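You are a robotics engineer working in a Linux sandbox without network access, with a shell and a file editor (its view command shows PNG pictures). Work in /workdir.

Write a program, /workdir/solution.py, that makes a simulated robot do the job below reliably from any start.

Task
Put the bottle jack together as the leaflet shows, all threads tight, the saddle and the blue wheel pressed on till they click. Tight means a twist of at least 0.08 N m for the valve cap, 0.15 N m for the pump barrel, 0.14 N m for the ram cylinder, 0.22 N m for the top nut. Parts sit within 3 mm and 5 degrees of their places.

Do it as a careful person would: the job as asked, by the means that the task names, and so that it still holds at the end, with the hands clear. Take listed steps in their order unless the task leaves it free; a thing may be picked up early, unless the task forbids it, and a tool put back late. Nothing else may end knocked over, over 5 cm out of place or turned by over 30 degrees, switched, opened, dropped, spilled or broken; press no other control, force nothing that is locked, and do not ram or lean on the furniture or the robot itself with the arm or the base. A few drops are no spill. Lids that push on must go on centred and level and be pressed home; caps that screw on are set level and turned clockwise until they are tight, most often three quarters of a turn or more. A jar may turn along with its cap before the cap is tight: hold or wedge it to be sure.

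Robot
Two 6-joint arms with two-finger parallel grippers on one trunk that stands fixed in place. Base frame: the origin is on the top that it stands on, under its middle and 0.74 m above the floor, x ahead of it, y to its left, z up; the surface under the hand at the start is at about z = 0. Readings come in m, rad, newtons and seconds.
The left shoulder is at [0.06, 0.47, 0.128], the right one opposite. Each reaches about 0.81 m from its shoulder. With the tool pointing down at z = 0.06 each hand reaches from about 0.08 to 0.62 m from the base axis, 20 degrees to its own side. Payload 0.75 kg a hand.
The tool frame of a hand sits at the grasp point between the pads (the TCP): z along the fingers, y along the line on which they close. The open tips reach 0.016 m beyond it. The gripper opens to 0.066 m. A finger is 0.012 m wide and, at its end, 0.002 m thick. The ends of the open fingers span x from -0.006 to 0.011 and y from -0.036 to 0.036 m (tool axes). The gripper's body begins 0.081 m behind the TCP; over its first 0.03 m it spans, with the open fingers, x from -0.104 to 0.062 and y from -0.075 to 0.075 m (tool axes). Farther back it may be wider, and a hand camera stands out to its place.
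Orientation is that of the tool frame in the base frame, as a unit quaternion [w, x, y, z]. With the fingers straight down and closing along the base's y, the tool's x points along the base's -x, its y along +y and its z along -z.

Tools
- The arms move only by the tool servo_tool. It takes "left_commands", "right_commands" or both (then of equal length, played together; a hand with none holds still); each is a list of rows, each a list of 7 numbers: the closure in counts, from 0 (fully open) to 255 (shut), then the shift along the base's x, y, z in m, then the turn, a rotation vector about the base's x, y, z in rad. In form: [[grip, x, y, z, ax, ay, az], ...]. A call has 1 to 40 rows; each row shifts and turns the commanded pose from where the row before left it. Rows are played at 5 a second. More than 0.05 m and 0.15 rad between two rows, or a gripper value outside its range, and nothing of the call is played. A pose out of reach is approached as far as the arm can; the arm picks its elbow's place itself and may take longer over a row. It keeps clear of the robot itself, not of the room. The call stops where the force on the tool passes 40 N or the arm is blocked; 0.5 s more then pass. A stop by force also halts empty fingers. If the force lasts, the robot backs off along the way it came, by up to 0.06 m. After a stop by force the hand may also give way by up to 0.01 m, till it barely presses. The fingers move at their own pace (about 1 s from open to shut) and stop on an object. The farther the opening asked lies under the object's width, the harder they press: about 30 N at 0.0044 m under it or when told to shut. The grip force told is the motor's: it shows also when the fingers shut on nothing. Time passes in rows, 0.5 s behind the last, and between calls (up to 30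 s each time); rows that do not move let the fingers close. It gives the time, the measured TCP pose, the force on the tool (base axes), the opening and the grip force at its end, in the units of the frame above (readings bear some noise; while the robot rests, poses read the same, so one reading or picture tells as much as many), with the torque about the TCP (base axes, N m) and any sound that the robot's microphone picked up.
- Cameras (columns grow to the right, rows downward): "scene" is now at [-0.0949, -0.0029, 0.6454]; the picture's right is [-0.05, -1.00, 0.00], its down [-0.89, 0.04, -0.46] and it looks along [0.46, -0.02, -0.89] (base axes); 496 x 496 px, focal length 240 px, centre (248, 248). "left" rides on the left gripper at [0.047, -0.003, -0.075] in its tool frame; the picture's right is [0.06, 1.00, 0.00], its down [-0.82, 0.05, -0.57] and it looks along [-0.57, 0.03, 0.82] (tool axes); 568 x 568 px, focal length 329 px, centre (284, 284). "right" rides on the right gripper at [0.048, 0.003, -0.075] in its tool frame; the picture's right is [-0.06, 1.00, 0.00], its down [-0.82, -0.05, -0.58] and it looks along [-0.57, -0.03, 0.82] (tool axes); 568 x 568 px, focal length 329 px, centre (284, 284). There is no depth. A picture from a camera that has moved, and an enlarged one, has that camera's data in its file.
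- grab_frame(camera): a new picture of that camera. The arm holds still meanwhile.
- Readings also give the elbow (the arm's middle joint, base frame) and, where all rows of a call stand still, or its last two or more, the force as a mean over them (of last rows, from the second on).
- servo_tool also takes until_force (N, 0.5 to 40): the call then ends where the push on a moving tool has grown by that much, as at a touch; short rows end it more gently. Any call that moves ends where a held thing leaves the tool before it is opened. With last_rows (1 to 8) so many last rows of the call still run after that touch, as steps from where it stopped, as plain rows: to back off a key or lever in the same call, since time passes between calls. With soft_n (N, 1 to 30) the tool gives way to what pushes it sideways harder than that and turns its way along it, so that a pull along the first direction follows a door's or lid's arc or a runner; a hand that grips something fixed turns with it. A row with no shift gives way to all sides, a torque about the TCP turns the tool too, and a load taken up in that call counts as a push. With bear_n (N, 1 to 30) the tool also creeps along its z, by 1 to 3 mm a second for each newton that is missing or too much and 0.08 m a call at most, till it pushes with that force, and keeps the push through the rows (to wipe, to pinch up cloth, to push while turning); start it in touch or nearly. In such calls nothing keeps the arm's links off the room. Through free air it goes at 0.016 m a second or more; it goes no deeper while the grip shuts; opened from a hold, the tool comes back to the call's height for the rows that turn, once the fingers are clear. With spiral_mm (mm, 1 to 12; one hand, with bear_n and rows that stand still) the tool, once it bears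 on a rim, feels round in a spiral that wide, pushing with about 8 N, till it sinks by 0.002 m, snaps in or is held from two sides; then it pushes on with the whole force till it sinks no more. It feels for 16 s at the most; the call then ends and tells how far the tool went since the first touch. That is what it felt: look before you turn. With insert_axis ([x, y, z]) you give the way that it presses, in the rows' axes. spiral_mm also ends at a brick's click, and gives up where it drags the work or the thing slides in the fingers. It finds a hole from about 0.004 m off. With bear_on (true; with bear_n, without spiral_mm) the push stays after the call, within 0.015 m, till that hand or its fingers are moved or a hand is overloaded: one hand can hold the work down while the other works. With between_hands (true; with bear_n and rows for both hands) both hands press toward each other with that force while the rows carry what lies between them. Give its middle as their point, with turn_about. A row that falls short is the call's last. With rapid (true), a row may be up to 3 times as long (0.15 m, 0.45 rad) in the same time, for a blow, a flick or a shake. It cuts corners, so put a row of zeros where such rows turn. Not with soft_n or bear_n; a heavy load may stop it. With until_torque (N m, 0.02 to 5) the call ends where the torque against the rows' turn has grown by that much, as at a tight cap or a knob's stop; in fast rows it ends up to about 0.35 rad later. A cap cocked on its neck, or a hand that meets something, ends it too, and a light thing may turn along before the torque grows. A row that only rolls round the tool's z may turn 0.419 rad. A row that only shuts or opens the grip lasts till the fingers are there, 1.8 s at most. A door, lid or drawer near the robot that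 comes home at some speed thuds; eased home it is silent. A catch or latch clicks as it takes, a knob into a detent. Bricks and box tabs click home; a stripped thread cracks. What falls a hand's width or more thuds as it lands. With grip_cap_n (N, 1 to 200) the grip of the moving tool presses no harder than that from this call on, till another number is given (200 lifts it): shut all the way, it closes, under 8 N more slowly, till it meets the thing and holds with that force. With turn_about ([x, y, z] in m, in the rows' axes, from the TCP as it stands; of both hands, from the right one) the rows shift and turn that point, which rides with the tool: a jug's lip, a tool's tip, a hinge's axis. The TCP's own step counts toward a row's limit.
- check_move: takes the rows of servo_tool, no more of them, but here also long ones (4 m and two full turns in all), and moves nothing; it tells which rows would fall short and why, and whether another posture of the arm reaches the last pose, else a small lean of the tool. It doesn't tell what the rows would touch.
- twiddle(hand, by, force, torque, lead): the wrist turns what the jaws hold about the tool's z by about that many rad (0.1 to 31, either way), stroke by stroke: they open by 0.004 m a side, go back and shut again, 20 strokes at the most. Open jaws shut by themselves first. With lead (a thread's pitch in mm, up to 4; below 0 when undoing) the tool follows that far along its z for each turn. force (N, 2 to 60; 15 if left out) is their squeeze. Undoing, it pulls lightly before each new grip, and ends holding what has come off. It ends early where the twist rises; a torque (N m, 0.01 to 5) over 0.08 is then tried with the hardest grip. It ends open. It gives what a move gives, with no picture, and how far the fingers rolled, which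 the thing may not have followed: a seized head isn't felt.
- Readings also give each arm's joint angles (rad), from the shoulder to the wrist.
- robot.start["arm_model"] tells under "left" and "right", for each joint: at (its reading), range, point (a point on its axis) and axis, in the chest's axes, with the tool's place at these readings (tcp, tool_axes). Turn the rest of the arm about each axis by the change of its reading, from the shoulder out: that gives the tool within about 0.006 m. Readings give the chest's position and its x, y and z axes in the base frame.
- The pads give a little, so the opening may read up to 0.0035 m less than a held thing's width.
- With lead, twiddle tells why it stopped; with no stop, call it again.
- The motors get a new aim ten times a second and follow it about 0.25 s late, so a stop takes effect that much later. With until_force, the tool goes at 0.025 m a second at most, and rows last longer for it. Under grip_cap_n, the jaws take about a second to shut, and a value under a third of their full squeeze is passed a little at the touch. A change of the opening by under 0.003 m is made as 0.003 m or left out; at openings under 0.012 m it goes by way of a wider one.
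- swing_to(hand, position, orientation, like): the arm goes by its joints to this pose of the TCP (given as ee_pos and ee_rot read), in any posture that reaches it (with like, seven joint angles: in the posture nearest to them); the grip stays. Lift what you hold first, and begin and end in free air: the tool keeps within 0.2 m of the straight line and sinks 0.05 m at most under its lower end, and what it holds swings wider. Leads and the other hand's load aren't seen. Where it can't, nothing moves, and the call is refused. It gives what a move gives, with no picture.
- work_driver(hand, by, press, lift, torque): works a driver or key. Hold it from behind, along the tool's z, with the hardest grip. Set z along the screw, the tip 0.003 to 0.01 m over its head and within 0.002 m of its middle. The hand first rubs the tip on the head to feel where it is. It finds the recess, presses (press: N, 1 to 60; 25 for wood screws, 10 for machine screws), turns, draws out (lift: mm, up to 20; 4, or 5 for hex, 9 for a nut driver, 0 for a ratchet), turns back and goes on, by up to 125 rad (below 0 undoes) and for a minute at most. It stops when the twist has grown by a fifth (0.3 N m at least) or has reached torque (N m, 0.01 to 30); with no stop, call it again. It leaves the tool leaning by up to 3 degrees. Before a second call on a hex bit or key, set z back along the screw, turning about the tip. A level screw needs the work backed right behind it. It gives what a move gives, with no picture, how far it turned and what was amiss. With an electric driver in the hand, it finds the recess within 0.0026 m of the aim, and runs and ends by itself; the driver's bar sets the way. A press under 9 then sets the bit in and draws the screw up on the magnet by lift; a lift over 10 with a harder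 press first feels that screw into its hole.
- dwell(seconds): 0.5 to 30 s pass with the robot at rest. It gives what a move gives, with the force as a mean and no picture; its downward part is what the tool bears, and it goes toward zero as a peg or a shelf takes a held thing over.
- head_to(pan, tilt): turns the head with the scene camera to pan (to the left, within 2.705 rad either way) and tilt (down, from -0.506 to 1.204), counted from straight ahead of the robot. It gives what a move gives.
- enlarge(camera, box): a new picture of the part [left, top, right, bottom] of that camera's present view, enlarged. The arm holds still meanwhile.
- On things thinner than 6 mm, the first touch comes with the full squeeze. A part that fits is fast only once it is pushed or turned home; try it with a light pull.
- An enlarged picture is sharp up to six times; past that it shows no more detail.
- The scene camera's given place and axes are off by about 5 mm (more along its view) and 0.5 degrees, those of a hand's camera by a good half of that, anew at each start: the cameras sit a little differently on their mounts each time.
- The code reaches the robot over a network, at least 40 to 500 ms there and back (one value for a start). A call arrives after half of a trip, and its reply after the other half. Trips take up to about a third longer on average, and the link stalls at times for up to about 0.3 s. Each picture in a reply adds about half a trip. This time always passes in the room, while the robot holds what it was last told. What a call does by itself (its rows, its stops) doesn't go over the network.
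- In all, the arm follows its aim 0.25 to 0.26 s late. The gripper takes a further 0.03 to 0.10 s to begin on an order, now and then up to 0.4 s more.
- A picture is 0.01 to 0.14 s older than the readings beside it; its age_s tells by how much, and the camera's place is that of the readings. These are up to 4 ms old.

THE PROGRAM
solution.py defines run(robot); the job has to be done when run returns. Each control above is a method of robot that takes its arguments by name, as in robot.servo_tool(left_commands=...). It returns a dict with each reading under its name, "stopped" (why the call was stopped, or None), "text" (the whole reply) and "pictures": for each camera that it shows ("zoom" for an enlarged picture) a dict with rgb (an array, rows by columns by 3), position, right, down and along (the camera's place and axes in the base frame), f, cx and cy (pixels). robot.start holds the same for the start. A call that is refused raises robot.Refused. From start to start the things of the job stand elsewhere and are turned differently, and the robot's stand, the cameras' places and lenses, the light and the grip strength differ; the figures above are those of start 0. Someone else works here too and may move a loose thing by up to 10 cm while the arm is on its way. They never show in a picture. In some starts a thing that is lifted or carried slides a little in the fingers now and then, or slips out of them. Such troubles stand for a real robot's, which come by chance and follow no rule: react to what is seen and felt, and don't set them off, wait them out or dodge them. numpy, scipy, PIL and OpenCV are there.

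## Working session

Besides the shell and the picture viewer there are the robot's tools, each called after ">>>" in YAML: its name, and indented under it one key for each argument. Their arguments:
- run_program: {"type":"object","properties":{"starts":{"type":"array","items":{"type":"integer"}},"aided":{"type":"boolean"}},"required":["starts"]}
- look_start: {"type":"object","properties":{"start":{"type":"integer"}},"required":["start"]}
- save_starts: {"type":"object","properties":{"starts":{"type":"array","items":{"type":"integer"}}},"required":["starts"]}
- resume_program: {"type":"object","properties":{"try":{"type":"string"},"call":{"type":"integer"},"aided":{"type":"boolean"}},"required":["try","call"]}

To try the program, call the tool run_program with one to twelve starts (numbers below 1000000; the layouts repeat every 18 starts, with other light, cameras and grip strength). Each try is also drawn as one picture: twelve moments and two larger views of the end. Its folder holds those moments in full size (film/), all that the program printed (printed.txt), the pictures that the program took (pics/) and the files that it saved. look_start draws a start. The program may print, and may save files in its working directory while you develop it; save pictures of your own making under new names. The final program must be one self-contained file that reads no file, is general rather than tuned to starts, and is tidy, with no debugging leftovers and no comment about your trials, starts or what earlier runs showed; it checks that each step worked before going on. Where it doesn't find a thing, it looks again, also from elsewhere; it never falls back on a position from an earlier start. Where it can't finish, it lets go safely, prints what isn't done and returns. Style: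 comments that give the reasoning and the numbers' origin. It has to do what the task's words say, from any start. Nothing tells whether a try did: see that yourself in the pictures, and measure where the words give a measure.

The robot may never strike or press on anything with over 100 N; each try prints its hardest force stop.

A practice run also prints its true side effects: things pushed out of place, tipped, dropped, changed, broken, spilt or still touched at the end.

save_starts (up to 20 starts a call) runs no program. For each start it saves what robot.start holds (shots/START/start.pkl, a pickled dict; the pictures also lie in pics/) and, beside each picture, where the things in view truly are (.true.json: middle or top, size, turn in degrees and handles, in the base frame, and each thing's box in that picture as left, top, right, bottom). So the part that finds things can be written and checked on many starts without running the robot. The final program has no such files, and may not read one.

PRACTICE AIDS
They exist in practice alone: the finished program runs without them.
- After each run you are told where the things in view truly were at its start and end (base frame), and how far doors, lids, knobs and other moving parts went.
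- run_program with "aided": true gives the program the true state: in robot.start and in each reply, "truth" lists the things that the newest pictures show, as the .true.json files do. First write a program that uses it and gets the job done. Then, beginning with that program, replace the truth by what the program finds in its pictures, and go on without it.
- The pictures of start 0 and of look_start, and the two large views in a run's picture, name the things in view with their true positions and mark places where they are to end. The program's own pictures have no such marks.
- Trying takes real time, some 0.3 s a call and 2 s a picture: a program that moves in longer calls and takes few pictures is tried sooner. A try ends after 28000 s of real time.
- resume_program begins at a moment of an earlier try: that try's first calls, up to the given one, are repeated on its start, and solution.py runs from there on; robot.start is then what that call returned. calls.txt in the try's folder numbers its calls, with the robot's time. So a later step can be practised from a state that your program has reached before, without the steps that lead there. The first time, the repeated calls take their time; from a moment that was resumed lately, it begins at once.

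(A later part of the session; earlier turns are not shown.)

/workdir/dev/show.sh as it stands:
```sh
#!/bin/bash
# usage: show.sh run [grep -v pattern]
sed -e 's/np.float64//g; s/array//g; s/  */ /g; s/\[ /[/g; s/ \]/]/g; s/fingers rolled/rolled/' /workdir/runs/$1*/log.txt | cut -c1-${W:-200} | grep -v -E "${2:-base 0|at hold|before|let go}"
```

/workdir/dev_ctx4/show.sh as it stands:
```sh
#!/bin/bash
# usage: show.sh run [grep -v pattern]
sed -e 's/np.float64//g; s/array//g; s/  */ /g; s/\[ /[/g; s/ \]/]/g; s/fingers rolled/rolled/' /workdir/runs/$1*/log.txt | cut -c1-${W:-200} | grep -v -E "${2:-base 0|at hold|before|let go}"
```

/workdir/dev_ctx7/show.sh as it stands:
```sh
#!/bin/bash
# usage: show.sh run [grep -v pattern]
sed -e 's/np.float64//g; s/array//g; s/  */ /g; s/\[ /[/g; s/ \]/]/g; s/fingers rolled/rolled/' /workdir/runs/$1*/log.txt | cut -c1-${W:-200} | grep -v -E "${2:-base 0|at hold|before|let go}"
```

```bash
cd /workdir/dev; cat m7*.py
```

```text
# ---------------------------------------------------------------- the bench and what is on it

class Thing:
    def __init__(self, kind, T):
        self.kind, self.T = kind, T
        self.fitted = []   # the solids of the parts that have been put on it
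        self.either_way = kind in EITHER_WAY

    @property
    def solids(self):
        return SHAPE[self.kind] + self.fitted

    @property
    def body(self):
        return self.solids, self.T

    @property
    def centre(self):
        return carry(self.T, middle(SHAPE[self.kind]))

    def overlaps(self, other):
        points = carry(inv(other.T) @ self.T, np.vstack([skin_of(self.kind), middle(SHAPE[self.kind])]))
        return min(solid.gaps(points).min() for solid in SHAPE[other.kind]) < -1.5 * MM


@functools.lru_cache(None)
def skin_of(kind):
    return np.vstack([solid.skin(8 * MM) for solid in SHAPE[kind]])


def seen_by(pic, bodies):
    return [(solids, inv(pic.T) @ T) for solids, T in bodies]


def heavy(arm):
    return arm.load is not None and arm.load[0].kind in HEAVY


def upright(T):
    """The pose on the table that is nearest to T."""
    return pose([*T[:2, 3], 0], Z * yaw_of(T))


# Where a hand waits: outside the scene camera's view of the table.
PARKED = {side: joints_for(T, pose((0.25, T[1, 3], 0.28), DOWN)) for side, T in SHOULDER.items()}
# How far these are apt to be off, as the task gives it: the six joints, the camera's place and turn,
# and the shoulder's place and tilt.
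ARM_DOUBT = np.array([2 * DEG] * 6 + [2.5 * MM] * 3 + [0.35 * DEG] * 3 + [2.5 * MM] * 3 + [0.45 * DEG] * 2)


def with_errors(arm, errors):
    """The joints' offsets, the camera's mount and the shoulder's pose for such a list of errors."""
    return errors[:6], nudged(arm.told_mount, errors[6:12]), nudged(SHOULDER[arm.side], [*errors[12:], 0])


def camera_at(arm, read, errors):
    offsets, mount, shoulder = with_errors(arm, errors)
    return tool_at(shoulder, read + offsets) @ mount


class Bench:
    """What is known of the table, and the ways to look at it and to move over it."""

    def __init__(self, robot):
        self.robot = robot
        self.arms = {side: Arm(robot, side) for side in SHOULDER}
        self.base = Thing("base", None)
        self.loose = []
        self.fixtures = []
        self.to_fit = list(STEPS)
        self.placed = False              # whether the first of those parts has been left on its seat
        self.scene_error = np.zeros(3)   # by how much the scene camera misplaces things
        self.last_seen = None            # where the part was that went missing last

    def other(self, arm):
        return next(other for other in self.arms.values() if other is not arm)

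    def bodies(self, without=()):
        return [thing.body for thing in [self.base, *self.loose, *self.fixtures] if thing.T is not None and thing not in without]

    def robot_bodies(self):
        return [(STAND, np.eye(4))] + [body for arm in self.arms.values() for body in arm_bodies(arm)]

    def missing(self):
        """The kinds of the parts that are still to be fitted and are not known to be anywhere."""
        wanted = collections.Counter(seat.kind for seat in self.to_fit[self.placed:])
        wanted.subtract(thing.kind for thing in self.loose + [arm.load[0] for arm in self.arms.values() if arm.load])
        return list(wanted.elements())

    def room(self, arm, without=()):
        bodies = self.bodies(without) + arm_bodies(self.other(arm))
        # The head makes out the ram by its top alone, and can't before the leaflet or the wall.
        if "ram" in self.missing():
            bodies.append(([box(FINGER, -130, 300, -700, 700, 0, 140)], self.fixtures[0].T))
        return Room(arm, bodies)

    def travel(self, arm, q, margin=0.025):
        """Bring an arm through free air to these joint angles; the less room there is, the slower.
        A heavy part would swivel between the fingers if the hand were to tilt on the way."""
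        load = carry(arm.load[1], skin_of(arm.load[0].kind)) if arm.load else None
        room = self.room(arm)
        for steady in (True, False)[not heavy(arm):]:
            for share, speed in ((1, 0.03), (0.5, 0.02), (0.25, 0.012)):
                way = room.way(arm.q, q, arm.width, load, margin * share, steady)
                if way is not None:
                    log("travel", arm.side, steady, share, len(way)) if share < 1 or heavy(arm) else None
                    return arm.follow(way, speed)
        raise Trouble("there is no free way for the %s arm" % arm.side)

    @staticmethod
    def parked(arm):
        return np.linalg.norm((arm.T - tool_at(arm.shoulder, PARKED[arm.side]))[:3, 3]) < 0.05

    def park(self, *arms):
        for arm in arms:
            if not self.parked(arm):
                place = tool_at(arm.shoulder, PARKED[arm.side])[:3, 3]
                turned = (arm.joints(pose(place, turn(Z * yaw) @ arm.T[:3, :3])) for yaw in np.arange(0, FULL, 0.3))
                self.travel(arm, max(turned, key=leeway) if heavy(arm) else PARKED[arm.side])

    def views_of(self, arm, aim, near, far):
        """Joint angles from which the hand looks down at a point from so far, with the line of sight."""
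        chance = np.random.default_rng(1)
        for _ in range(400):
            rot = turn(np.r_[chance.normal(size=2) * 0.45, 0]) @ turn(Z * chance.uniform(-np.pi, np.pi)) @ DOWN
            # The point is to be a little above the picture's middle, where the fingers don't hide it.
            point = carry(arm.mount, unit([0, -0.3, 1]) * chance.uniform(near, far))
            q, sight = arm.joints(pose(aim - rot @ point, rot)), rot @ unit(point - arm.mount[:3, 3])
            if leeway(q) > 0 and sight[2] < -0.6:
                yield q, sight

    def go_and_look(self, arm, aim, far, along=-Z):
        """A picture of a point by that hand, taken as nearly along a direction as can be, or None."""
        self.park(self.other(arm))
        room = self.room(arm)
        for q, _ in sorted(self.views_of(arm, aim, far, far + 0.04),
                           key=lambda view: np.linalg.norm(view[1] - along) + 0.08 * np.abs(view[0] - arm.q).sum()):
            if room.clearance(q, OPEN) > 0.025:
                self.travel(arm, q)
                return arm.look()
        return None

    def nearer_arm(self, point):
        return self.arms["left" if point[1] > 0 else "right"]

    # ------------------------------------------------------------ finding things

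    def overview(self):
        """The table as the scene camera sees it: as a whole, and put together from enlarged parts."""
        shot = self.robot.grab_frame(camera="scene")["pictures"]["scene"]
        side, size = int(0.5 * shot["f"]), shot["rgb"].shape[1]
        tiles = []
        for row, columns in enumerate(([-1.5, -0.5, 0.5], [-2, -1, 0, 1])):
            top = int(shot["cy"] - 0.46 * shot["f"]) + row * side
            for column in columns:
                left = int(np.clip(shot["cx"] + column * side, 0, size - side))
                tiles.append(self.robot.enlarge(camera="scene", box=[left, top, left + side, top + side])["pictures"]["zoom"])
        pics = Picture(shot), mosaic(tiles)
        for pic in pics:
            pic.T = shifted(pic.T, -self.scene_error)
        return pics

    def hidden(self, pic, thing):
        """The share of a thing that lies behind others, or outside the picture."""
        points = carry(inv(pic.T) @ thing.T, skin_of(thing.kind))
        far = cast(seen_by(pic, self.robot_bodies() + self.bodies(without=[thing])), unit(points))[0]
        pixels = pic.pixels(points)
        return np.mean((far < np.linalg.norm(points, axis=1)) | ~pic.inside(pixels) | ~pic.colours(pixels[None])[0].any(axis=1))

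    def take_stock(self, pic, any_rest):
        """Add to the loose things those of the missing ones that the picture shows."""
        known = self.bodies() + self.robot_bodies()
        free = open_table(pic, known)
        found = [(score, Thing(kind, T)) for kind in sorted(set(self.missing()))
                 for score, T in sightings(pic, SHAPE[kind], MAIN_HUE.get(kind, GREY), RESTS[kind][:None if any_rest else 1],
                                           free, seen_by(pic, known))]
        for score, thing in sorted(found, key=lambda sighting: -sighting[0]):
            if (score > 0.66 and thing.kind in self.missing() and self.hidden(pic, thing) < 0.6
                    and not any(thing.overlaps(t) or t.overlaps(thing) for t in self.loose)):
                self.loose.append(thing)
                thing.score = score  # DEV
        log("stock", self.missing(), pic=pic, things=[(t.kind, t.T, getattr(t, "score", 0)) for t in self.loose], base=self.base.T)

    def find_base(self, pic):
        free = open_table(pic, self.robot_bodies() + [self.fixtures[0].body])
        found = sightings(pic, self.base.solids, RED, RESTS["base"], free)
        log("base found", [round(score, 2) for score, _ in found[:3]])
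        if not found or found[0][0] < 0.55:
            raise Trouble("the base is not to be seen")
        self.base.T = found[0][1]

    def survey(self):
        """Clear the view, find the leaflet, the base and the parts, and learn the arms' errors."""
        # The hands start over everything, and the straight way to the side leads up and off the leaflet.
        for arm in self.arms.values():
            arm.line_to(tool_at(arm.shoulder, PARKED[arm.side]), speed=0.03)
        for pan, tilt in ((0, 1.05), (0.15, 1.0), (-0.15, 1.1)):
            self.robot.head_to(pan=pan, tilt=tilt)
            whole, close = self.overview()
            self.fixtures = [Thing("leaflet", find_leaflet(whole))]
            with contextlib.suppress(Trouble):
                self.find_base(close)
                break
        else:
            raise Trouble("the base is not to be seen")
        self.take_stock(close, any_rest=False)
        self.place_rack()
        seen = self.base.T
        self.calibrate()
        # The hands now know the base's place better than the head's camera does. More than
        # that camera can be off by means that the base has been moved meanwhile.
        if np.linalg.norm((seen - self.base.T)[:3, 3]) < 0.02:
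            self.scene_error = (seen - self.base.T)[:3, 3]
        for thing in self.loose + self.fixtures:
            thing.T = shifted(thing.T, -self.scene_error)
        self.search(any_rest=False)

    def still_there(self, pic, thing):
        """Whether the picture shows a thing at its place, give or take the camera's error, or can't tell."""
        others = seen_by(pic, self.robot_bodies() + self.bodies(without=[thing]))
        reach = 0.015 * pic.f / np.linalg.norm(thing.centre - pic.T[:3, 3])
        return self.hidden(pic, thing) > 0.4 or settle(pic, thing.solids, thing.T, reach, others)[0] > 0.6

    def refresh(self):
        """Look the table over again with the head, for whatever has been moved or has fallen."""
        self.park(*self.arms.values())
        pic = self.overview()[1]
        base_stays = self.still_there(pic, self.base)
        gone = [thing for thing in self.loose if not self.still_there(pic, thing)]
        log("refresh", base_stays, [thing.kind for thing in gone])
        self.loose = [thing for thing in self.loose if thing not in gone]
        if not base_stays:
            self.find_base(pic)
        self.take_stock(pic, any_rest=True)

    def search(self, any_rest):
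        """Look over the table with the hands for what is missing, nearest to where it was last."""
        spots = [np.array([x, y, 0]) for y in (0.37, 0.13, -0.13, -0.37) for x in (0.48, 0.3, 0.12)]
        if self.last_seen is not None:
            spots.sort(key=lambda spot: np.linalg.norm(spot - self.last_seen))
        for spot in spots:
            pic = self.go_and_look(self.nearer_arm(spot), spot, 0.3) if self.missing() else None
            if pic is not None:
                self.take_stock(pic, any_rest)
        self.place_rack()

    def place_rack(self):
        """The rack has the table's colour, so its pose is taken from the three rings on it."""
        rings = [thing for thing in self.loose if thing.kind in ("seal", "washer") and thing.T[2, 3] > 0.01]
        for count in (3, 2) if len(self.fixtures) == 1 else ():
            trials = []
            for spots, some in itertools.product(itertools.permutations(RACK, count), itertools.combinations(rings, count)):
                if all(ring.kind == kind for ring, (kind, _) in zip(some, spots)):
                    model, seen = np.array([at for _, at in spots]) * MM, np.array([ring.centre for ring in some])
                    (x, y, _), (u, v, _) = (model - model.mean(axis=0)).T, (seen - seen.mean(axis=0)).T
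                    T = pose(seen.mean(axis=0) * [1, 1, 0], Z * np.arctan2(x @ v - y @ u, x @ u + y @ v)) @ pose(-model.mean(axis=0))
                    trials.append((np.abs(carry(T, model) - seen)[:, :2].max(), T))
            miss, T = min(trials, key=lambda trial: trial[0], default=(np.inf, None))
            if miss < 0.01:
                return self.fixtures.append(Thing("rack", T))

    # ------------------------------------------------------------ the base, and the arms' errors

    def base_in(self, pic, arm):
        """The base's pose in the camera's axes and how sure that is, when it may be centimetres
        and several degrees from where it is thought to be."""
        solids, best = self.base.solids, (0, None, None)
        others = seen_by(pic, self.bodies(without=[self.base])) + arm.in_view()
        for roll in (0, -5 * DEG, 5 * DEG):
            T = inv(pic.T) @ self.base.T
            sight = unit(carry(T, middle(solids)))
            T = pose(rot=sight * roll) @ T
            T = pose(rot=swing(sight, pic.rays(best_shift(pic, solids, T, 0.25 * pic.f, others)[1]))) @ T
            for reach in (20, 10, 5):
                T, share, info = fit(pic, solids, T, [0.015] * 3 + [0.1] * 3, others, reach)
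            if share > best[0]:
                best = share, T, info
            if share > 0.6:
                break
        return best

    def measure_base(self):
        """Take the base's place anew from a look by the nearer hand."""
        arm = self.nearer_arm(self.base.centre)
        pic = self.go_and_look(arm, self.base.centre, 0.25)
        share, seen, _ = self.base_in(pic, arm) if pic else (0, None, None)
        log("measure base", share, share and step_between(self.base.T, pic.T @ seen) * ([1e3] * 3 + [1 / DEG] * 3))
        if share > 0.4:
            self.base.T = upright(pic.T @ seen)

    def telling_views(self, arm, count):
        """Joint angles from which the base is seen so as to tell the most about the arm's errors."""
        room, offers = self.room(arm), []
        for far in (0.27, 0.34):
            for q, _ in self.views_of(arm, carry(self.base.T, [0, 0, 0.03]), far - 0.08, far) if len(offers) < 2 * count else ():
                if room.clearance(q, OPEN, enough=0.05) > 0.045:
                    camera = camera_at(arm, q, 0 * ARM_DOUBT)
                    J = np.array([step_between(camera, camera_at(arm, q, 1e-4 * e)) / 1e-4 for e in np.eye(len(ARM_DOUBT))])
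                    J = np.c_[J.T, step_map(inv(self.base.T) @ camera)[:, [0, 1, 5]]]
                    offers.append((q, J.T @ np.diag(1 / np.square([0.5 * MM] * 3 + [0.003] * 3)) @ J))
        known, chosen = np.diag(1 / np.r_[ARM_DOUBT, [0.02] * 3] ** 2), []
        for _ in range(min(count, len(offers))):
            q, info = offers.pop(int(np.argmax([np.linalg.slogdet(known + info)[1] for _, info in offers])))
            known, chosen = known + info, chosen + [q]
        return sorted(chosen, key=lambda q: q[5])

    def solve_arms(self, views):
        """The arms' errors and the base's poses that explain the views, and what is left unexplained. A view
        is (arm, angles as read, the base in the camera's axes, weights, number of the base's place)."""
        guess, size = self.base.T, 2 * len(ARM_DOUBT)
        doubt = np.r_[ARM_DOUBT, ARM_DOUBT, [0.1, 0.1, 1] * (views[-1][4] + 1)]

        def unpack(x):
            x = x * doubt
            return (dict(zip(self.arms.values(), x[:size].reshape(2, -1))),
                    [nudged(guess, [dx, dy, 0, 0, 0, yaw]) for dx, dy, yaw in x[size:].reshape(-1, 3)])

        def misses(x):
            errors, bases = unpack(x)
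            return np.concatenate([weights @ step_between(seen, inv(camera_at(arm, read, errors[arm])) @ bases[place])
                                   for arm, read, seen, weights, place in views] + [x])

        result = least_squares(misses, np.zeros(len(doubt)), method="lm", ftol=1e-4)
        return *unpack(result.x), 2 * result.cost

    def calibrate(self):
        """Look at the base from several sides with each hand, and work out the arms' errors from that."""
        views, cost, place = [], 0, 0
        for arm in self.arms.values():
            for q in self.telling_views(arm, 7):
                self.travel(arm, q, margin=0.045)
                pic = arm.look()
                share, seen, info = self.base_in(pic, arm)
                log("view", arm.side, share, q, pic=pic, seen=seen)
                if share < 0.5:
                    self.park(arm)
                    self.find_base(self.overview()[1])
                    continue
                # The joints' readings have steps of 1.5 mrad, which bounds what a view can tell.
                floor = step_map(inv(seen)) @ np.diag([0.3 * MM] * 3 + [0.0012] * 3)
                weights = np.linalg.cholesky(np.linalg.inv(np.linalg.inv(info) + floor @ floor.T)).T
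                result = self.solve_arms(views + [(arm, arm.read, seen, weights, place)])
                if result[2] > cost + 80:   # far more than the six numbers of a view may add: the base was moved
                    place += 1
                    result = self.solve_arms(views + [(arm, arm.read, seen, weights, place)])
                views.append((arm, arm.read, seen, weights, place))
                errors, bases, cost = result
                self.base.T = bases[-1]
                for each in self.arms.values():
                    each.offsets, each.mount, each.shoulder = with_errors(each, errors[each])
                log("  cost", cost, place, arm.offsets / DEG, errors[arm][6:] * 1e3, self.base.T[:2, 3] * 1e3, yaw_of(self.base.T) / DEG)
            self.park(arm)
            if sum(view[0] is arm for view in views) < 4:
                raise Trouble("the %s hand does not see the base well" % arm.side)
```

```bash
cd /workdir/dev; cat m6*.py; ls /workdir/runs | tail -12; cat cq.py | head -40
```

```text
# ---------------------------------------------------------------- keeping clear

def link_solid(a, b, radius):
    length = np.linalg.norm(b - a)
    return rod(FINGER, radius, -30, length / MM + 30, at=a / MM, rot=swing(Z, (b - a) / length))


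def arm_bodies(arm):
    elbow, wrist, T = links(arm.shoulder, arm.q)
    return [(PALM + finger_solids(round(arm.width / MM)), T),
            ([link_solid(arm.shoulder[:3, 3], elbow, 60), link_solid(elbow, wrist, 40)], np.eye(4))]


# The mast with its foot, and the arms' pedestals.
STAND = [rod(FINGER, 50, 0, 55), box(FINGER, -200, 32, -32, 32, 0, 700),
         *(rod(FINGER, radius, 0, top, at=(60, y, 0)) for y in (470, -470) for radius, top in ((103, 20), (76, 100), (66, 170)))]


@functools.lru_cache(64)
def hand_skin(width):
    """Points on the hand in the tool's axes, each with the room that it wants beyond that of the tips."""
    points = np.vstack([s.skin((3.5 if k % 4 == 0 else 8) * MM) for k, s in enumerate(finger_solids(width))]
                       + [s.skin(12 * MM) for s in PALM])
    return points, np.interp(points[:, 2], [-0.08, 0.0], [4 * MM, 0])


class Room:
    """What an arm must keep clear of: the table, the robot's stand and a list of bodies."""

    def __init__(self, arm, bodies):
        self.shoulder = arm.shoulder
        self.solids = [(solid, inv(T)) for solids, T in [(STAND, np.eye(4)), *bodies] for solid in solids]
        self.centres = np.array([carry(inv(back), solid.centre) for solid, back in self.solids])
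        self.radii = np.array([solid.radius for solid, _ in self.solids])

    def gap(self, points, wants=0.0, enough=0.04, table=True):
        """The least distance of points from anything, less what each wants; at most enough."""
        wants = np.broadcast_to(wants, len(points))
        least = min(enough, np.min(points[:, 2] - wants)) if table else enough
        low, high = (points - wants[:, None]).min(axis=0), (points + wants[:, None]).max(axis=0)
        away = np.linalg.norm(self.centres - np.clip(self.centres, low, high), axis=1) - self.radii
        for k in np.argsort(away):
            if away[k] > max(least, 0):
                break
            solid, back = self.solids[k]
            least = min(least, np.min(solid.gaps(carry(back, points)) - wants))
        return least

    def clearance(self, q, width, load=None, enough=0.04, tips=True, table=True):
        """How much room the arm has at these joint angles. load holds points that ride with the tool."""
        elbow, wrist, T = links(self.shoulder, q)
        points, wants = hand_skin(round(width / MM))
        if not tips:
            points, wants = points[points[:, 2] < 0], wants[points[:, 2] < 0]
        points = carry(T, points)
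        least = self.gap(points, wants, enough, table)
        least = self.gap(np.linspace(elbow, wrist, 8), 0.045, least)
        if load is not None:
            least = self.gap(carry(T, load), 0, least)
        # With the wrist bent far, the bracket on the hand can meet the arm's own forearm.
        # That needs no margin, so its gap counts tenfold.
        back = unit(elbow - wrist)
        nearest = wrist + np.maximum((points - wrist) @ back, 0.105)[:, None] * back
        least = min(least, 10 * (np.linalg.norm(points - nearest, axis=1).min() - 0.045))
        return least

    def way(self, start, goal, width, load=None, margin=0.025, steady=False):
        """Joint angles that lead from start to goal through free air, or None. Two trees of free
        steps grow toward each other from the ends. Near an end that has less room than the margin,
        so much less is asked. A steady way tilts the hand no more than its ends ask for."""
        ends = [(q, min(self.clearance(q, width, load), margin) - 1.5 * MM) for q in (start, goal)]
        # How far the hand gets by a radian of each joint, roughly.
        lever = np.array([0.5, 0.5, 0.4, 0.2, 0.25, 0.1])
        spare = min(0, leeway(start), leeway(goal)) - 0.01

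        def leg(a, b):
            shares = np.linspace(0, 1, int(np.linalg.norm((b - a) * lever) / 0.012) + 2)
            if not steady:
                return a + np.outer(shares, b - a)
            A, B = tool_at(self.shoulder, a), tool_at(self.shoulder, b)
            return np.array([joints_for(self.shoulder, between(A, B, share)) for share in shares])

        def free(a, b):
            steps = leg(a, b)
            if min(map(leeway, steps)) < spare or np.abs(np.diff(steps, axis=0)).max() > 0.5:
                return False
            for k in sorted(range(1, len(steps)), key=lambda k: -(k & -k)):
                need = min(margin, *(room + 0.15 * np.linalg.norm((steps[k] - end) * lever) for end, room in ends))
                if self.clearance(steps[k], width, load, need) < need:
                    return False
            return True

        def shortened(way):
            for _ in range(2):
                legs = [leg(a, b) for a, b in zip(way, way[1:])]
                way = [q for steps in legs for q in (steps[0], steps[len(steps) // 2])] + [way[-1]]
                short, k = [way[0]], 0
                while k < len(way) - 1:
                    k = next((j for j in range(len(way) - 1, k + 1, -1) if free(way[k], way[j])), k + 1)
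                    short.append(way[k])
                way = short
            return np.vstack([leg(a, b)[1:] for a, b in zip(way, way[1:])])

        if free(start, goal):
            return leg(start, goal)[1:]
        chance = np.random.default_rng(0)
        trees = [[(start, None)], [(goal, None)]]
        for n in range(600):
            mine, other = trees[n % 2], trees[1 - n % 2]
            centre = between(tool_at(self.shoulder, mine[0][0]), tool_at(self.shoulder, other[0][0]), chance.random() ** 2)
            spread = 0.03 + n * 0.0004
            T = shifted(centre, chance.normal(size=3) * spread + Z * 2 * spread)
            if steady:
                q = joints_for(self.shoulder, pose(T[:3, 3], turn(Z * chance.normal() * 12 * spread) @ T[:3, :3]))
            else:
                q = np.clip(joints_for(self.shoulder, T) + chance.normal(size=6) * spread * [0, 1, 1, 2, 4, 4], LOWEST, HIGHEST)
            nodes = [min(tree, key=lambda node: np.linalg.norm((node[0] - q) * lever)) for tree in (mine, other)]
            if leeway(q) >= 0 and free(nodes[0][0], q):
                mine.append((q, nodes[0]))
                if free(nodes[1][0], q):
                    way = [q]
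                    for node in nodes:
                        way.reverse()
                        while node:
                            way.append(node[0])
                            node = node[1]
                    return shortened(way if n % 2 == 0 else way[::-1])
        return None
042_start38
042_start46
042_start49
042_start53
043_start54
043_start55
043_start58
043_start60
043_start62
043_start63
043_start67
043_start70
# usage: cq.py run a b : calls with rows' sum, true pad position, joints, force
from lib import *
from ax import state_of,true_T
run,a,b=sys.argv[1],int(sys.argv[2]),int(sys.argv[3]); st=state_of(run,'placed'); P0=None
for n,name,k,r in calls(run,a,b):
    if name!='servo_tool': continue
    s='left' if 'left_commands' in k else 'right'; rows=np.array(k[s+'_commands']); T=true_T(st,s,r)
    P0=carry(T,PAD) if P0 is None else P0
    q=joints_for(SHOULDER[s],pose(r[s+'_ee_pos'],rot_of(r,s)))
    print(n,s[0],len(rows),'g%d'%rows[0,0],'d',(rows[:,1:4].sum(0)*1e3).round(1),(rows[:,4:].sum(0)/DEG).round(1),'pad',((carry(T,PAD)-P0)*1e3).round(1),'z',(T[:2,2]/DEG).round(1),'q5 %.2f'%q[5],'F',np.round(r[s+'_force']),'w %.1f'%(r[s+'_width']*1e3),*[x[:5] for x in k if 'comm' not in x],(r['stopped'] or '')[8:16])
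```

```bash
cd /workdir/dev; W=170 ./show.sh 043_start55 "at hold|before|gripped|  base " | awk '/saved 8 /{p=1} p' | head -120
```

```text
[2100] saved 8 wall 5400 cpu 154 clock 2878
[2100] plan tank 0.624 left tilts [30, 30] to [183.28 -47.35 23.] cam [0.84 -0.22] hold (72, -0.5235987755982988, 0)
[2104] refind tank 0.775 [1.31 -0.42 0.] 6.503
[2111] travel left True 1 46
[2114] load tank 50.800 ((0.43), ([-0.9 , 0.29, 0.36, -0.01, -0.52, 0.01])) ((0.53), ([-1.35, 0.41, 3.5 , 0.5 , 0.26, -0.28]))
[2114] base 0.593 [1.18 -0.84 -0.09 0.01 0.03 0.41]
[2115] advance left 166.1 side [3.13 -2.2 0.] tilt [-0.1 0.11 -0.16] F [3.9 -9. 1.] w 50.8 
[2116] advance left 159.5 side [0.77 -0.33 0.] tilt [-0.17 0.02 -0.1] F [3.5 -9.6 0.3] w 50.8 
[2117] advance left 152.9 side [0.13 0.34 0.] tilt [-0.15 0.15 0.22] F [3.2 -8.9 -1.] w 50.8 
[2119] load tank 50.800 ((0.57), ([-0. , 0.03, 0.02, -0.02, 0.04, 0.01])) ((0.57), ([-0.01, 0.03, 0.03, -0.03, 0.05, 0.01]))
[2119] base 0.635 [-0.37 0.17 0.08 -0.04 0.05 0.1]
[2120] advance left 133.9 side [1.05 0.56 0.] tilt [-0.02 0.35 -0.2] F [4.2 -8.3 -1.1] w 50.8 
[2121] advance left 118.6 side [-0.25 1.05 0.] tilt [0.09 0.27 -0.21] F [3.2 -9.6 -1.3] w 50.8 
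[2122] advance left 101.8 side [-1.22 0.71 0.] tilt [0.12 -0.13 0.18] F [3.1 -6.9 -2.] w 50.8 
[2123] advance left 84.2 side [-1.58 2.65 0.] tilt [0.13 0.03 -0.06] F [1.2 -2.5 -2.5] w 50.8 
[2124] advance left 73.9 side [-1.45 3.72 0.] tilt [-0.05 -0.03 0.11] F [0.9 -0.3 -1.3] w 50.8 
[2125] advance left 56.1 side [-1.3 4.03 0.] tilt [0.08 0.37 -0.11] F [-1. 1.7 -2.8] w 50.8 
[2126] advance left 43.5 side [-2.02 2.7 0.] tilt [0.27 0.29 0.12] F [-0.2 -0.5 -0.8] w 50.8 
[2127] advance left 35.5 side [-2.09 3.42 0.] tilt [0.35 0.27 0.27] F [-0.4 0.2 -0.5] w 50.8 
[2128] advance left 32.1 side [-1.21 0.84 0.] tilt [0.04 0.12 -0.2] F [0.3 0.7 -1.1] w 50.8 
[2129] trim left 31.8 side [-1.4 0.73 0.] tilt [0.09 0.01 -0.29] F [0.4 1. -1.5] w 50.8 
[2130] trim left 31.7 side [-0.9 0.28 0.] tilt [0.12 -0.06 0.13] F [0.2 0.5 -1.] w 50.8 
[2131] trim left 31.5 side [-1.01 0.39 0.] tilt [0.12 -0.06 0.13] F [0.3 0.4 -1.8] w 50.8 
[2132] trim left 31.1 side [-0.68 0.59 0.] tilt [0.03 0.04 0.07] F [0.4 -0.1 -1.6] w 50.8 
[2133] advance left 26.5 side [-0.82 -0.01 0.] tilt [-0.14 -0.23 -0.24] F [0.6 -2.9 1.3] w 50.8 
[2134] bear left 25.9 side [-0.95 -0.8 0.] tilt [-0.09 -0.46 -0.24] F [0.24 -0.95 2.42] w 50.8 
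[2135] bear left 25.7 side [-0.96 -1. 0.] tilt [-0.08 -0.46 -0.24] F [0.55 -2.18 3.27] w 50.4 
[2136] spiral left 8.9 side [-0.86 -1.87 0.] tilt [0.04 -0.64 -0.03] F [1. -3.52 3.] w 50.4 the left tool went since the first touch: [0.0002, -0.0003, -0.0168] | stopped
[2137] bear left 8.8 side [-0.75 -2.49 0.] tilt [-0.15 -0.81 -0.04] F [0.88 -1.15 2.94] w 50.4 
[2137] TROUBLE the tank does not go in
[2137] saved trouble2137 wall 5478 cpu 157 clock 2930
[2152] travel left True 1 79
[2161] refresh True []
[2161] stock []
[2161] travel left True 1 29
[2164] load tank 50.400 ((0.28), ([0.58, -0.1 , 0.09, 0.02, 0.23, -0.01])) ((0.57), ([-0.46, -0.03, 0.4 , -0.47, 4.44, 0.28]))
[2168] put left -0.3 side [3.29 -0.97 0.] tilt [0.02 -0.36 0.13] F [-0.51 0.6 -0.34] w 50.4 
[2169] let go [296.69 375.3 85.12] [1.27 -0.1 2.27]
[2176] measure base 0.612 [-0.38 0.08 -0.56 -0.1 0.1 -0.39]
[2176] saved placed wall 5540 cpu 162 clock 2971
[2176] plan tank 0.629 left tilts [30, 30] to [183.92 -46.91 23.] cam [0.84 -0.22] hold (72, -0.5235987755982988, 0)
[2180] refind tank 0.772 [43.82 -26.71 -0.] -4.502
[2188] travel left True 1 66
[2191] load tank 49.300 ((0.43), ([-1.51, -0.11, 1.52, 0.02, -0.52, -0.01])) ((0.56), ([-2.42, 0.26, 2.89, 0.46, 0.99, -0.27]))
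[2191] base 0.579 [-0.8 -0.01 -0.39 0.03 -0.06 0.25]
[2192] advance left 156.3 side [0.37 -3.01 0.] tilt [0.35 0.28 -0.33] F [3.2 -10. 0.7] w 49.3 
[2193] advance left 153.2 side [0.7 0.2 0.] tilt [-0.06 0.19 0.03] F [4.7 -10.1 0.3] w 49.3 
[2195] load tank 49.300 ((0.57), ([-0.02, 0.02, 0. , -0.01, 0.03, 0.])) ((0.57), ([-0.02, 0.02, 0.01, -0.02, 0.04, 0.01]))
[2195] base 0.681 [1.25 -0.21 -0.08 0.03 0.11 -0.16]
[2196] advance left 138.4 side [0.87 -1.28 0.] tilt [-0.16 0.15 -0.17] F [4.5 -9.4 0.6] w 49.0 
[2197] advance left 122.7 side [-0.71 1.73 0.] tilt [0.07 0.32 -0.14] F [4.6 -9.4 -0.7] w 49.0 
[2198] advance left 105.1 side [-1.67 1.87 0.] tilt [0.1 0.09 0.16] F [2.4 -6.4 -0.9] w 49.0 
[2199] advance left 92.6 side [-2.89 1.68 0.] tilt [0.26 -0.48 0.47] F [0.9 -2.1 -0.6] w 49.3 
[2200] advance left 78.3 side [-1.68 2.01 0.] tilt [0.07 0.18 0.03] F [-0.1 -0.1 -0.8] w 49.0 
[2201] advance left 61.3 side [-1.11 1.78 0.] tilt [0.13 0.42 -0.36] F [0.5 -0.7 0.1] w 49.0 
[2202] advance left 46.9 side [-0.98 1.54 0.] tilt [-0.13 0.19 0.06] F [0.4 -1.2 -0.7] w 49.0 
[2203] advance left 38.6 side [-1.45 2.01 0.] tilt [-0.05 0.21 0.2] F [0.1 -1.3 -1.] w 49.0 
[2204] advance left 35.0 side [-1.8 0.47 0.] tilt [0.13 0.07 -0.07] F [-1.5 2.6 -0.9] w 49.0 
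[2205] advance left 31.6 side [-0.87 0.07 0.] tilt [-0.06 -0.39 -0.04] F [1.4 -3.6 -0.9] w 49.0 
[2206] trim left 30.6 side [-1.12 0.1 0.] tilt [-0.01 -0.33 -0.21] F [-1.8 -1.1 -2.5] w 49.0 
[2207] trim left 30.5 side [-0.92 0.22 0.] tilt [0.05 -0.17 -0.07] F [-1.4 1.1 -2.8] w 49.0 
[2208] trim left 30.6 side [-0.78 0.48 0.] tilt [0.12 0.02 0.14] F [-2. 0. -4.5] w 49.0 
[2209] trim left 30.7 side [-0.85 0.61 0.] tilt [0.2 0.09 0.11] F [-2.1 0. -5.1] w 49.0 
[2210] advance left 28.8 side [-0.17 0.71 0.] tilt [0.18 0.03 0.31] F [0.7 -3.6 -0.2] w 49.0 
[2211] advance left 28.0 side [-0.34 0.82 0.] tilt [0.08 0.18 -0.09] F [-1.7 -0.9 -2.5] w 49.0 
[2212] bear left 18.1 side [0.02 -0.35 0.] tilt [-0.31 -0.3 -0.27] F [-0.13 -0.59 2.24] w 49.0 
[2213] bear left 18.1 side [-0.08 -0.35 0.] tilt [-0.31 -0.3 -0.27] F [-0.56 1.4 3.36] w 49.0 
[2214] spiral left 11.3 side [-0.36 -0.61 0.] tilt [-0.67 -0.73 -0.66] F [-0.22 2.09 6.61] w 49.0 the left tool went since the first touch: [-0.0002, 0.0004, -0.0068] | s
[2215] bear left 11.6 side [-0.69 -2.36 0.] tilt [-0.68 -1.05 -0.55] F [0.02 0.9 3.18] w 49.0 
[2215] TROUBLE the tank does not go in
[2215] saved trouble2215 wall 5651 cpu 165 clock 3031
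[2229] travel left True 1 77
[2238] refresh True []
[2238] stock []
[2238] travel left True 1 30
[2241] load tank 49.000 ((0.23), ([0.08, -0.01, -0.01, -0.19, 0.05, 0.11])) ((0.29), ([1.45, 0.06, 2.9 , -0.34, 1.57, 0.2]))
[2249] put left 7.5 side [-9.42 2.64 0.] tilt [-0.12 2.48 0.07] F [2.61 -1.28 6.2] w 49.0 
[2251] let go [283.17 380.07 88.98] [1.49 -0.96 -1.74]
[2258] measure base 0.606 [-0.74 0.32 -0.42 -0.05 0.18 -0.12]
[2258] saved placed wall 5722 cpu 170 clock 3075
[2258] plan tank 0.630 left tilts [30, 30] to [183.81 -47.21 23.] cam [0.84 -0.22] hold (72, -0.5235987755982988, 0)
[2262] refind tank 0.783 [4.04 0.84 -0.] -2.749
[2273] travel left True 1 74
[2276] load tank 49.000 ((0.23), ([0.08, 0.37, 0.09, -0.12, 0.01, 0.07])) ((0.57), ([1.93, 0.5 , 7.74, -0.03, 2.44, 0.03]))
[2276] base 0.655 [0.67 0.02 -0.23 0.01 -0.01 0.63]
[2277] advance left 149.4 side [2.17 -2.82 0.] tilt [-0.31 0.12 -0.18] F [3.3 -9.2 0.8] w 49.0 
[2279] load tank 49.000 ((0.55), ([-0.04, 0.01, 0.15, 0.02, 0.08, -0.02])) ((0.55), ([-0.06, 0.02, 0.2 , 0.04, 0.13, -0.03]))
[2279] base 0.650 [-0.35 0.74 0.02 -0. -0. -0.27]
[2280] advance left 134.6 side [0.21 -2.88 0.] tilt [-0.01 -0.19 -0.08] F [4.1 -9.5 -0.4] w 49.0 
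[2281] advance left 119.0 side [-1.58 0.51 0.] tilt [0.21 -0.29 0.25] F [2.6 -7.2 -1.] w 49.0 
[2282] advance left 104.2 side [-1.4 3.04 0.] tilt [0.1 0.1 0.16] F [0.9 -2.8 -1.] w 49.0 
[2283] advance left 89.3 side [-2.29 3.66 0.] tilt [0.06 -0.09 -0.06] F [0.3 -1.7 -1.] w 49.0 
[2284] advance left 72.7 side [-1.4 3.04 0.] tilt [0.05 0.18 -0.09] F [-0.7 -1.8 0.2] w 49.0 
[2285] advance left 55.6 side [-1.43 2.34 0.] tilt [0.2 0.32 0.12] F [0.3 -0.6 -0.3] w 49.0 
[2286] advance left 42.6 side [-1.37 2.63 0.] tilt [0.31 0.43 0.02] F [0.1 -1. -1.3] w 49.0 
[2287] advance left 35.1 side [-1.25 2.88 0.] tilt [0.37 0.43 0.08] F [0.2 -0.6 0.1] w 49.0 
[2288] advance left 28.9 side [-0.92 2.01 0.] tilt [0.4 0.43 0.12] F [-0.5 0.4 -0.7] w 49.0 
[2289] trim left 29.6 side [-0.17 -0.38 0.] tilt [0.08 -0.14 0.08] F [1. -3. -3.3] w 49.0 
[2290] advance left 25.9 side [0.16 0.28 0.] tilt [-0.11 -0.24 -0.32] F [0.4 -3.8 0.7] w 49.0 
[2291] bear left 21.3 side [0.69 -1.25 0.] tilt [-0.69 -0.71 -0.48] F [1.33 -5.3 0.82] w 49.0 
[2292] advance left 15.4 side [0.36 -0.25 0.] tilt [-0.1 -0.13 -0.16] F [-1.8 -0.8 -2.1] w 49.0 
[2293] advance left 11.4 side [0.4 -0.1 0.] tilt [0.19 0.03 0.11] F [0.8 -5.2 0.8] w 49.0 
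[2294] advance left 10.9 side [0.32 -0.11 0.] tilt [0.15 0.02 -0.04] F [2.5 -6.3 1.2] w 49.0 
[2295] bear left 8.3 side [0.07 -0.96 0.] tilt [0.09 -0.5 -0.13] F [1.66 -6.49 1.27] w 49.0 
[2296] bear left 5.2 side [0.03 -0.76 0.] tilt [0.04 -0.42 -0.09] F [1.52 -6.05 1.66] w 49.0 
[2297] bear left 3.6 side [0.04 -0.83 0.] tilt [0.12 -0.5 -0.1] F [1.44 -5.12 3.58] w 49.0 
[2298] bear left 3.6 side [0.14 -0.83 0.] tilt [0.12 -0.5 -0.1] F [0.65 -3.77 2.98] w 49.0 
[2299] spiral left 0.4 side [-0.36 -3.37 0.] tilt [-0.95 -0.33 -0.93] F [0.89 2.72 6.74] w 49.0 the left tool went since the first touch: [-0.001, -0.0028, -0.0032]
[2300] bear left 0.4 side [-0.17 -3.43 0.] tilt [-1.06 -0.31 -0.72] F [3.97 6.85 3.09] w 49.0 
[2303] let go [177.55 -43.92 112.54] [2.87 3.84 -0.28]
[2308] base 0.468 [-0.26 -0.16 -0.1 -0.03 -0.12 0.01]
[2308] seated tank [0.53 -0.29] [0.53 -0.29]
[2308] saved 9 wall 5913 cpu 173 clock 3157
[2308] plan seal 0.763 left tilts [0, 0] to [183.39 -47.16 109.] cam [0. 1.] hold (4, 0.0, 24.6)
[2311] refind seal 0.904 [3.69 0.14 0.] -4.869
[2327] load seal 3.800 ((0.34), ([1.1 , 0.01, 0.09, 0.02, -0.04, 0.09])) ((0.76), ([1.74, 0.72, 2.72, 0.33, -1.91, 0.09]))
[2327] base 0.549 [0.08 0.06 -0.46 -0.12 0.16 -0.39]
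[2328] advance left 75.4 side [2.07 0.05 0.] tilt [-0.4 -0.17 -0.53] F [3.7 -12.1 3.5] w 3.8 
[2329] advance left 70.4 side [-0.7 0.6 0.] tilt [-0.09 0.39 0.04] F [3.5 -11.5 2.6] w 3.8 
[2330] advance left 62.3 side [0.2 1.72 0.] tilt [-0.21 0.26 -0.08] F [2.4 -6.8 1.2] w 3.8 
```

```bash
cd /workdir/dev; W=170 ./show.sh 043_start55 "at hold|before|gripped|advance|trim" | awk '/saved 9 /{p=1} p' | head -70; tail -30 /workdir/runs/043_start55/printed.txt | cut -c1-200
```

```text
[2308] saved 9 wall 5913 cpu 173 clock 3157
[2308] plan seal 0.763 left tilts [0, 0] to [183.39 -47.16 109.] cam [0. 1.] hold (4, 0.0, 24.6)
[2311] refind seal 0.904 [3.69 0.14 0.] -4.869
[2327] load seal 3.800 ((0.34), ([1.1 , 0.01, 0.09, 0.02, -0.04, 0.09])) ((0.76), ([1.74, 0.72, 2.72, 0.33, -1.91, 0.09]))
[2327] base 0.549 [0.08 0.06 -0.46 -0.12 0.16 -0.39]
[2332] load seal 3.800 ((0.71), ([0.04, 0.02, -0. , 0.03, -0. , 0.])) ((0.73), ([0.08, 0.05, 0.13, 0.25, -0.46, 0.02]))
[2332] base 0.551 [0.3 -0.36 -0.36 -0.1 0.17 0.02]
[2342] let go [187.86 -22.24 158.04] [1.65 -5.2 1.62]
[2345] reach over seal 0.062 right [0. 1.]
[2350] base 0.547 [-0.03 0.34 -0.45 -0.07 0.07 -0.]
[2366] press [0.42 -0.19 14.89] [2.5 5.6 1.1]
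[2367] press [-0.08 0.28 12.77] [0.9 2.8 2.4]
[2368] press [0.02 0.06 11.37] [0.8 0.4 1.7]
[2369] press [0.02 0.05 10.48] [0.2 0.5 2.7]
[2370] press [-0.07 0.64 9.27] [1. 1.1 3.6]
[2371] press [0.34 -0.11 6.18] [-0.3 0.9 1.8]
[2372] press [0.05 -0.62 4.48] [-0.3 -0.2 2.4]
[2373] press [0.34 0.35 1.5] [0. 1.7 2.3]
[2374] press [0.04 0.64 0.6] [0.3 0.9 5.2]
[2375] press [0.04 0.64 0.4] [-0.7 -3.4 7.2]
[2376] press [0.04 0.64 0.3] [-0.9 -2.5 9.2]
[2377] press [0.14 0.93 0.09] [1.1 -2.1 11.7]
[2378] press [0.14 0.83 -0.11] [-0.8 -3.2 13.1]
[2379] press [0.14 0.82 -0.23] [-2.7 -8.5 13.5]
[2380] press [0.14 0.92 -0.33] [-1.3 -3.6 15.7]
[2381] press [0.14 1.02 -0.52] [-1.7 -5.2 18.2]
[2382] press [0.24 1.02 -0.62] [-0.8 -1.2 18.8]
[2383] press [0.14 1.43 -0.81] [-0.4 -3. 24.1]
[2385] pressed -1.205
[2385] let go [186.68 -45.94 124.43] [1.8 6.7 8.9]
[2390] base 0.528 [-0.16 -0.21 -0.49 -0.06 0.01 -0.05]
[2390] seated seal [0.16 1.84] [0.16 1.84]
[2393] base 0.534 [-0.34 -0.68 -0.1 -0.11 0.09 0.06]
[2393] seated seal [0.18 1.28] [0.18 1.28]
[2396] base 0.527 [0.43 0.74 -0.54 -0.14 -0. -0.15]
[2396] seated seal [0.22 1.45] [0.22 1.45]
[2396] TROUBLE the seal is not on its seat
[2396] saved trouble2396 wall 6044 cpu 180 clock 3262
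[2405] refresh True []
[2405] stock ['seal']
[2408] measure base 0.579 [-0.39 -0.35 -1.04 -0.06 0.15 0.09]
[2411] base 0.526 [0.06 -0.36 -0. -0.09 0.04 0.12]
[2411] seated seal [0.16 1.33] [0.16 1.33]
[2414] base 0.531 [0.3 0.7 -0.74 -0.15 -0.01 -0.28]
[2414] seated seal [0.24 1.33] [0.24 1.33]
[2417] stock ['seal']
[2420] stock ['seal']
[2424] stock ['seal']
[2427] stock ['seal']
[2431] stock ['seal']
[2434] stock ['seal']
[2438] stock ['seal']
[2442] stock ['seal']
[2446] stock ['seal']
[2449] stock ['seal']
[2453] stock ['seal']
[2457] stock ['seal']
[2457] saved placed wall 6143 cpu 186 clock 3366
[2457] TROUBLE the seal is not to be seen
[2457] saved trouble2457 wall 6143 cpu 186 clock 3366
[2466] refresh True []
[2466] stock ['seal']
[2469] measure base 0.572 [0.11 -0.4 -0.94 -0.11 0.14 0.21]
[2472] base 0.540 [-0.37 -0.39 -0.04 -0.09 0.08 0.08]
[2472] seated seal [0.14 1.17] [0.14 1.17]
[2475] base 0.544 [0.27 0.7 -0.77 -0.16 0. -0.28]
[2475] seated seal [0.23 1.37] [0.23 1.37]
[2479] stock ['seal']
[2482] stock ['seal']
[2485] stock ['seal']
Trouble with the barrel: the barrel does not get tight.
Trouble with the barrel: the fingers did not close on the barrel.
Trouble with the tank: the tank does not go in.
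Trouble with the tank: the tank does not go in.
Trouble with the seal: the seal is not on its seat.
Trouble with the seal: the seal is not to be seen.
Trouble with the seal: the seal is not to be seen.
Trouble with the seal: the seal is not to be seen.
Trouble with the seal: the seal is not to be seen.
Trouble with the seal: the seal is not to be seen.
Stopped, as the seal is not to be seen. Not fitted: seal, nut, wheel, saddle, spring, plunger, lever, pin, handle.
```

```bash
cd /workdir/dev; export OMP_NUM_THREADS=1; cat v.py; python3 v.py 043_start55 2350r,2390r,2393r,2393l,2396r,2396l,2332l 430; grep -n "seal" /workdir/runs/043_start55/*.txt | grep -v log.txt | grep -v printed | head
```

```text
"""usage: v.py run call[,call...] [size]  -> /tmp/a.png with overlays"""
from lib import *
def fitted(n): return SHAPE['base']+[s for e in STEPS[:len(STEPS)-n] for s in e.solids]
def draw(e,over=True):
    pic=e['pic']; w=e['text'].split()[0]; B=[]
    if w=='refind': B=[(SHAPE[e['kind']],inv(pic.T)@e['T'])]
    if w=='load': B=[(SHAPE[e['kind']],inv(e['mount'])@e['seen'])]
    if w=='base': B=[(fitted(e['n']),e['Tc'])]
    if w=='seated': B=[(SHAPE[e['kind']],e['Tc']),(fitted(e['n']),e['base'])]
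    if w=='stock': B=[(SHAPE[k],inv(pic.T)@T) for k,T,_ in e['things']]
    oth=[(finger_solids(round(e['width']/MM)),inv(e['mount']))] if 'mount' in e else []
    return overlay(pic,B if over else [],others=oth)
if __name__=='__main__':
    E=entries(sys.argv[1]); size=int(sys.argv[3]) if len(sys.argv)>3 else 400; ims=[]; lab=[]
    for c in sys.argv[2].split(','):
        raw=c.endswith('r'); c=c.rstrip('r'); w=c.lstrip('0123456789'); n=int(c[:len(c)-len(w)])
        e=[e for e in E if e['call']==n and 'pic' in e and e['text'].startswith(w)][-1]
        ims.append(cv2.resize(draw(e,not raw),(size,size),interpolation=cv2.INTER_AREA)); lab.append('%d %s'%(n,e['text'][:26]))
    sheet(ims,min(len(ims),max(1,1300//size)),labels=lab)Traceback (most recent call last):
  File "/workdir/dev/v.py", line 17, in <module>
    e=[e for e in E if e['call']==n and 'pic' in e and e['text'].startswith(w)][-1]
      ~~~~~~~~~~~~~~~~~~~~~~~~~~~~~~~~~~~~~~~~~~~~~~~~~~~~~~~~~~~~~~~~~~~~~~~~~^^^^
IndexError: list index out of range
```

```bash
cd /workdir/dev; export OMP_NUM_THREADS=1; python3 v.py 043_start55 2350br,2390sr,2390s,2393sr,2396sr,2396s 430; ls /workdir/runs/043_start55/ | head -30
```

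```text
calls.pkl
calls.txt
film
film.png
log.pkl
log.txt
pics
printed.txt
replies.txt
solution.py
state_0.pkl
state_1.pkl
state_2.pkl
state_3.pkl
state_4.pkl
state_5.pkl
state_6.pkl
state_7.pkl
state_8.pkl
state_9.pkl
state_placed.pkl
state_trouble1039.pkl
state_trouble1175.pkl
state_trouble2137.pkl
state_trouble2215.pkl
state_trouble2396.pkl
state_trouble2457.pkl
state_trouble2513.pkl
state_trouble2568.pkl
state_trouble2624.pkl
```

View /tmp/a.png

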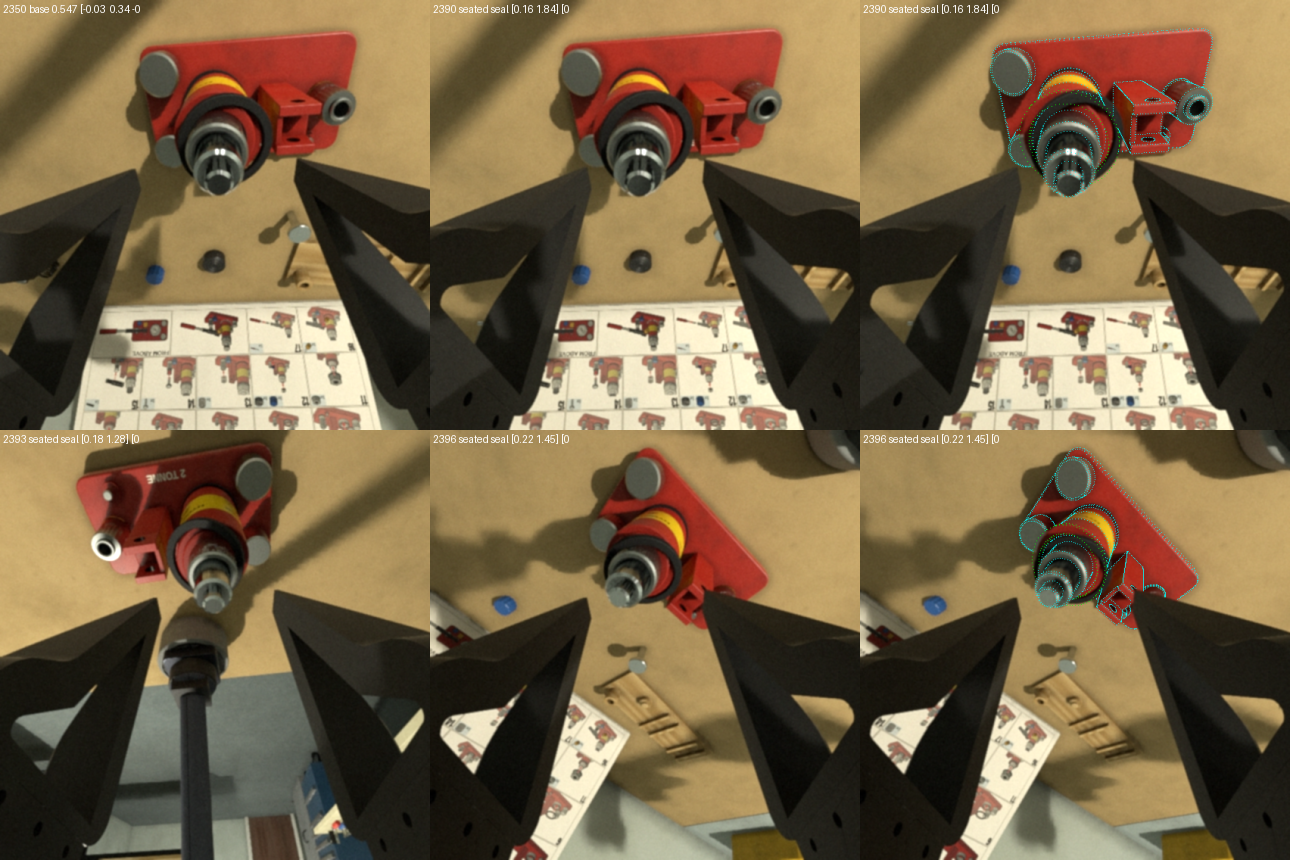

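```bash
cd /workdir/dev; export OMP_NUM_THREADS=1; cat zs.py; python3 zs.py 043_start55:2390,2393,2396; tail -c 1500 /workdir/runs/043_start55/replies.txt | head -5; ls /workdir/runs/043_start55/film
```

```text
"""usage: zs.py run:call,call run:call ... -> zoomed crops around the seat"""
from lib import *
from v import fitted
ims=[];lab=[]; S=int(os.environ.get('S',320)); R=float(os.environ.get('R',0.045)); OV=os.environ.get('OV')
for a in sys.argv[1:]:
    run,cs=a.split(':'); E=entries(run)
    for c in cs.split(','):
        e=[e for e in E if e['call']==int(c) and e['text'].startswith(('seated','load','refind'))][-1]; pic=e['pic']
        T=e['Tc'] if 'Tc' in e else inv(e['mount'])@e['seen'] if 'seen' in e else inv(pic.T)@e['T']
        m=carry(T,middle(SHAPE[e['kind']])); r=R*pic.f/m[2]; k=3
        im=overlay(pic,[(SHAPE[e['kind']],T)] if OV else [],scale=k,gain=1.8)
        p=(pic.pixels(m[None])[0]+.5)*k
        M=np.array([[1,0,-p[0]+r*k],[0,1,-p[1]+r*k]])*S/(2*r*k)
        ims.append(cv2.warpAffine(im,M,(S,S))); lab.append(run[-2:]+' '+c+' '+e['text'][:22])
sheet(ims,min(len(ims),1300//S),labels=lab)
t_grasp_force: 0.1
[2672] servo_tool {'left_commands': 2}
    clock: 3705.5 | left_ee_pos: [0.0967, 0.3841, 0.2128] | left_force: [0.0, -1.8, 1.8] | left_mean force: [0.75, -2.11, 1.89] | left_moment: [-0.17, 0.08, -0.02] | left_width: 0.0077 | left_grasp_force: 0.0
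[2673] grab_frame {'camera': 'left'}
[2674] servo_tool {'left_commands': 15}
00_0s.png
01_89s.png
02_246s.png
03_489s.png
04_847s.png
05_1157s.png
06_1640s.png
07_2241s.png
08_2761s.png
09_3048s.png
10_3457s.png
11_3720s.png
```

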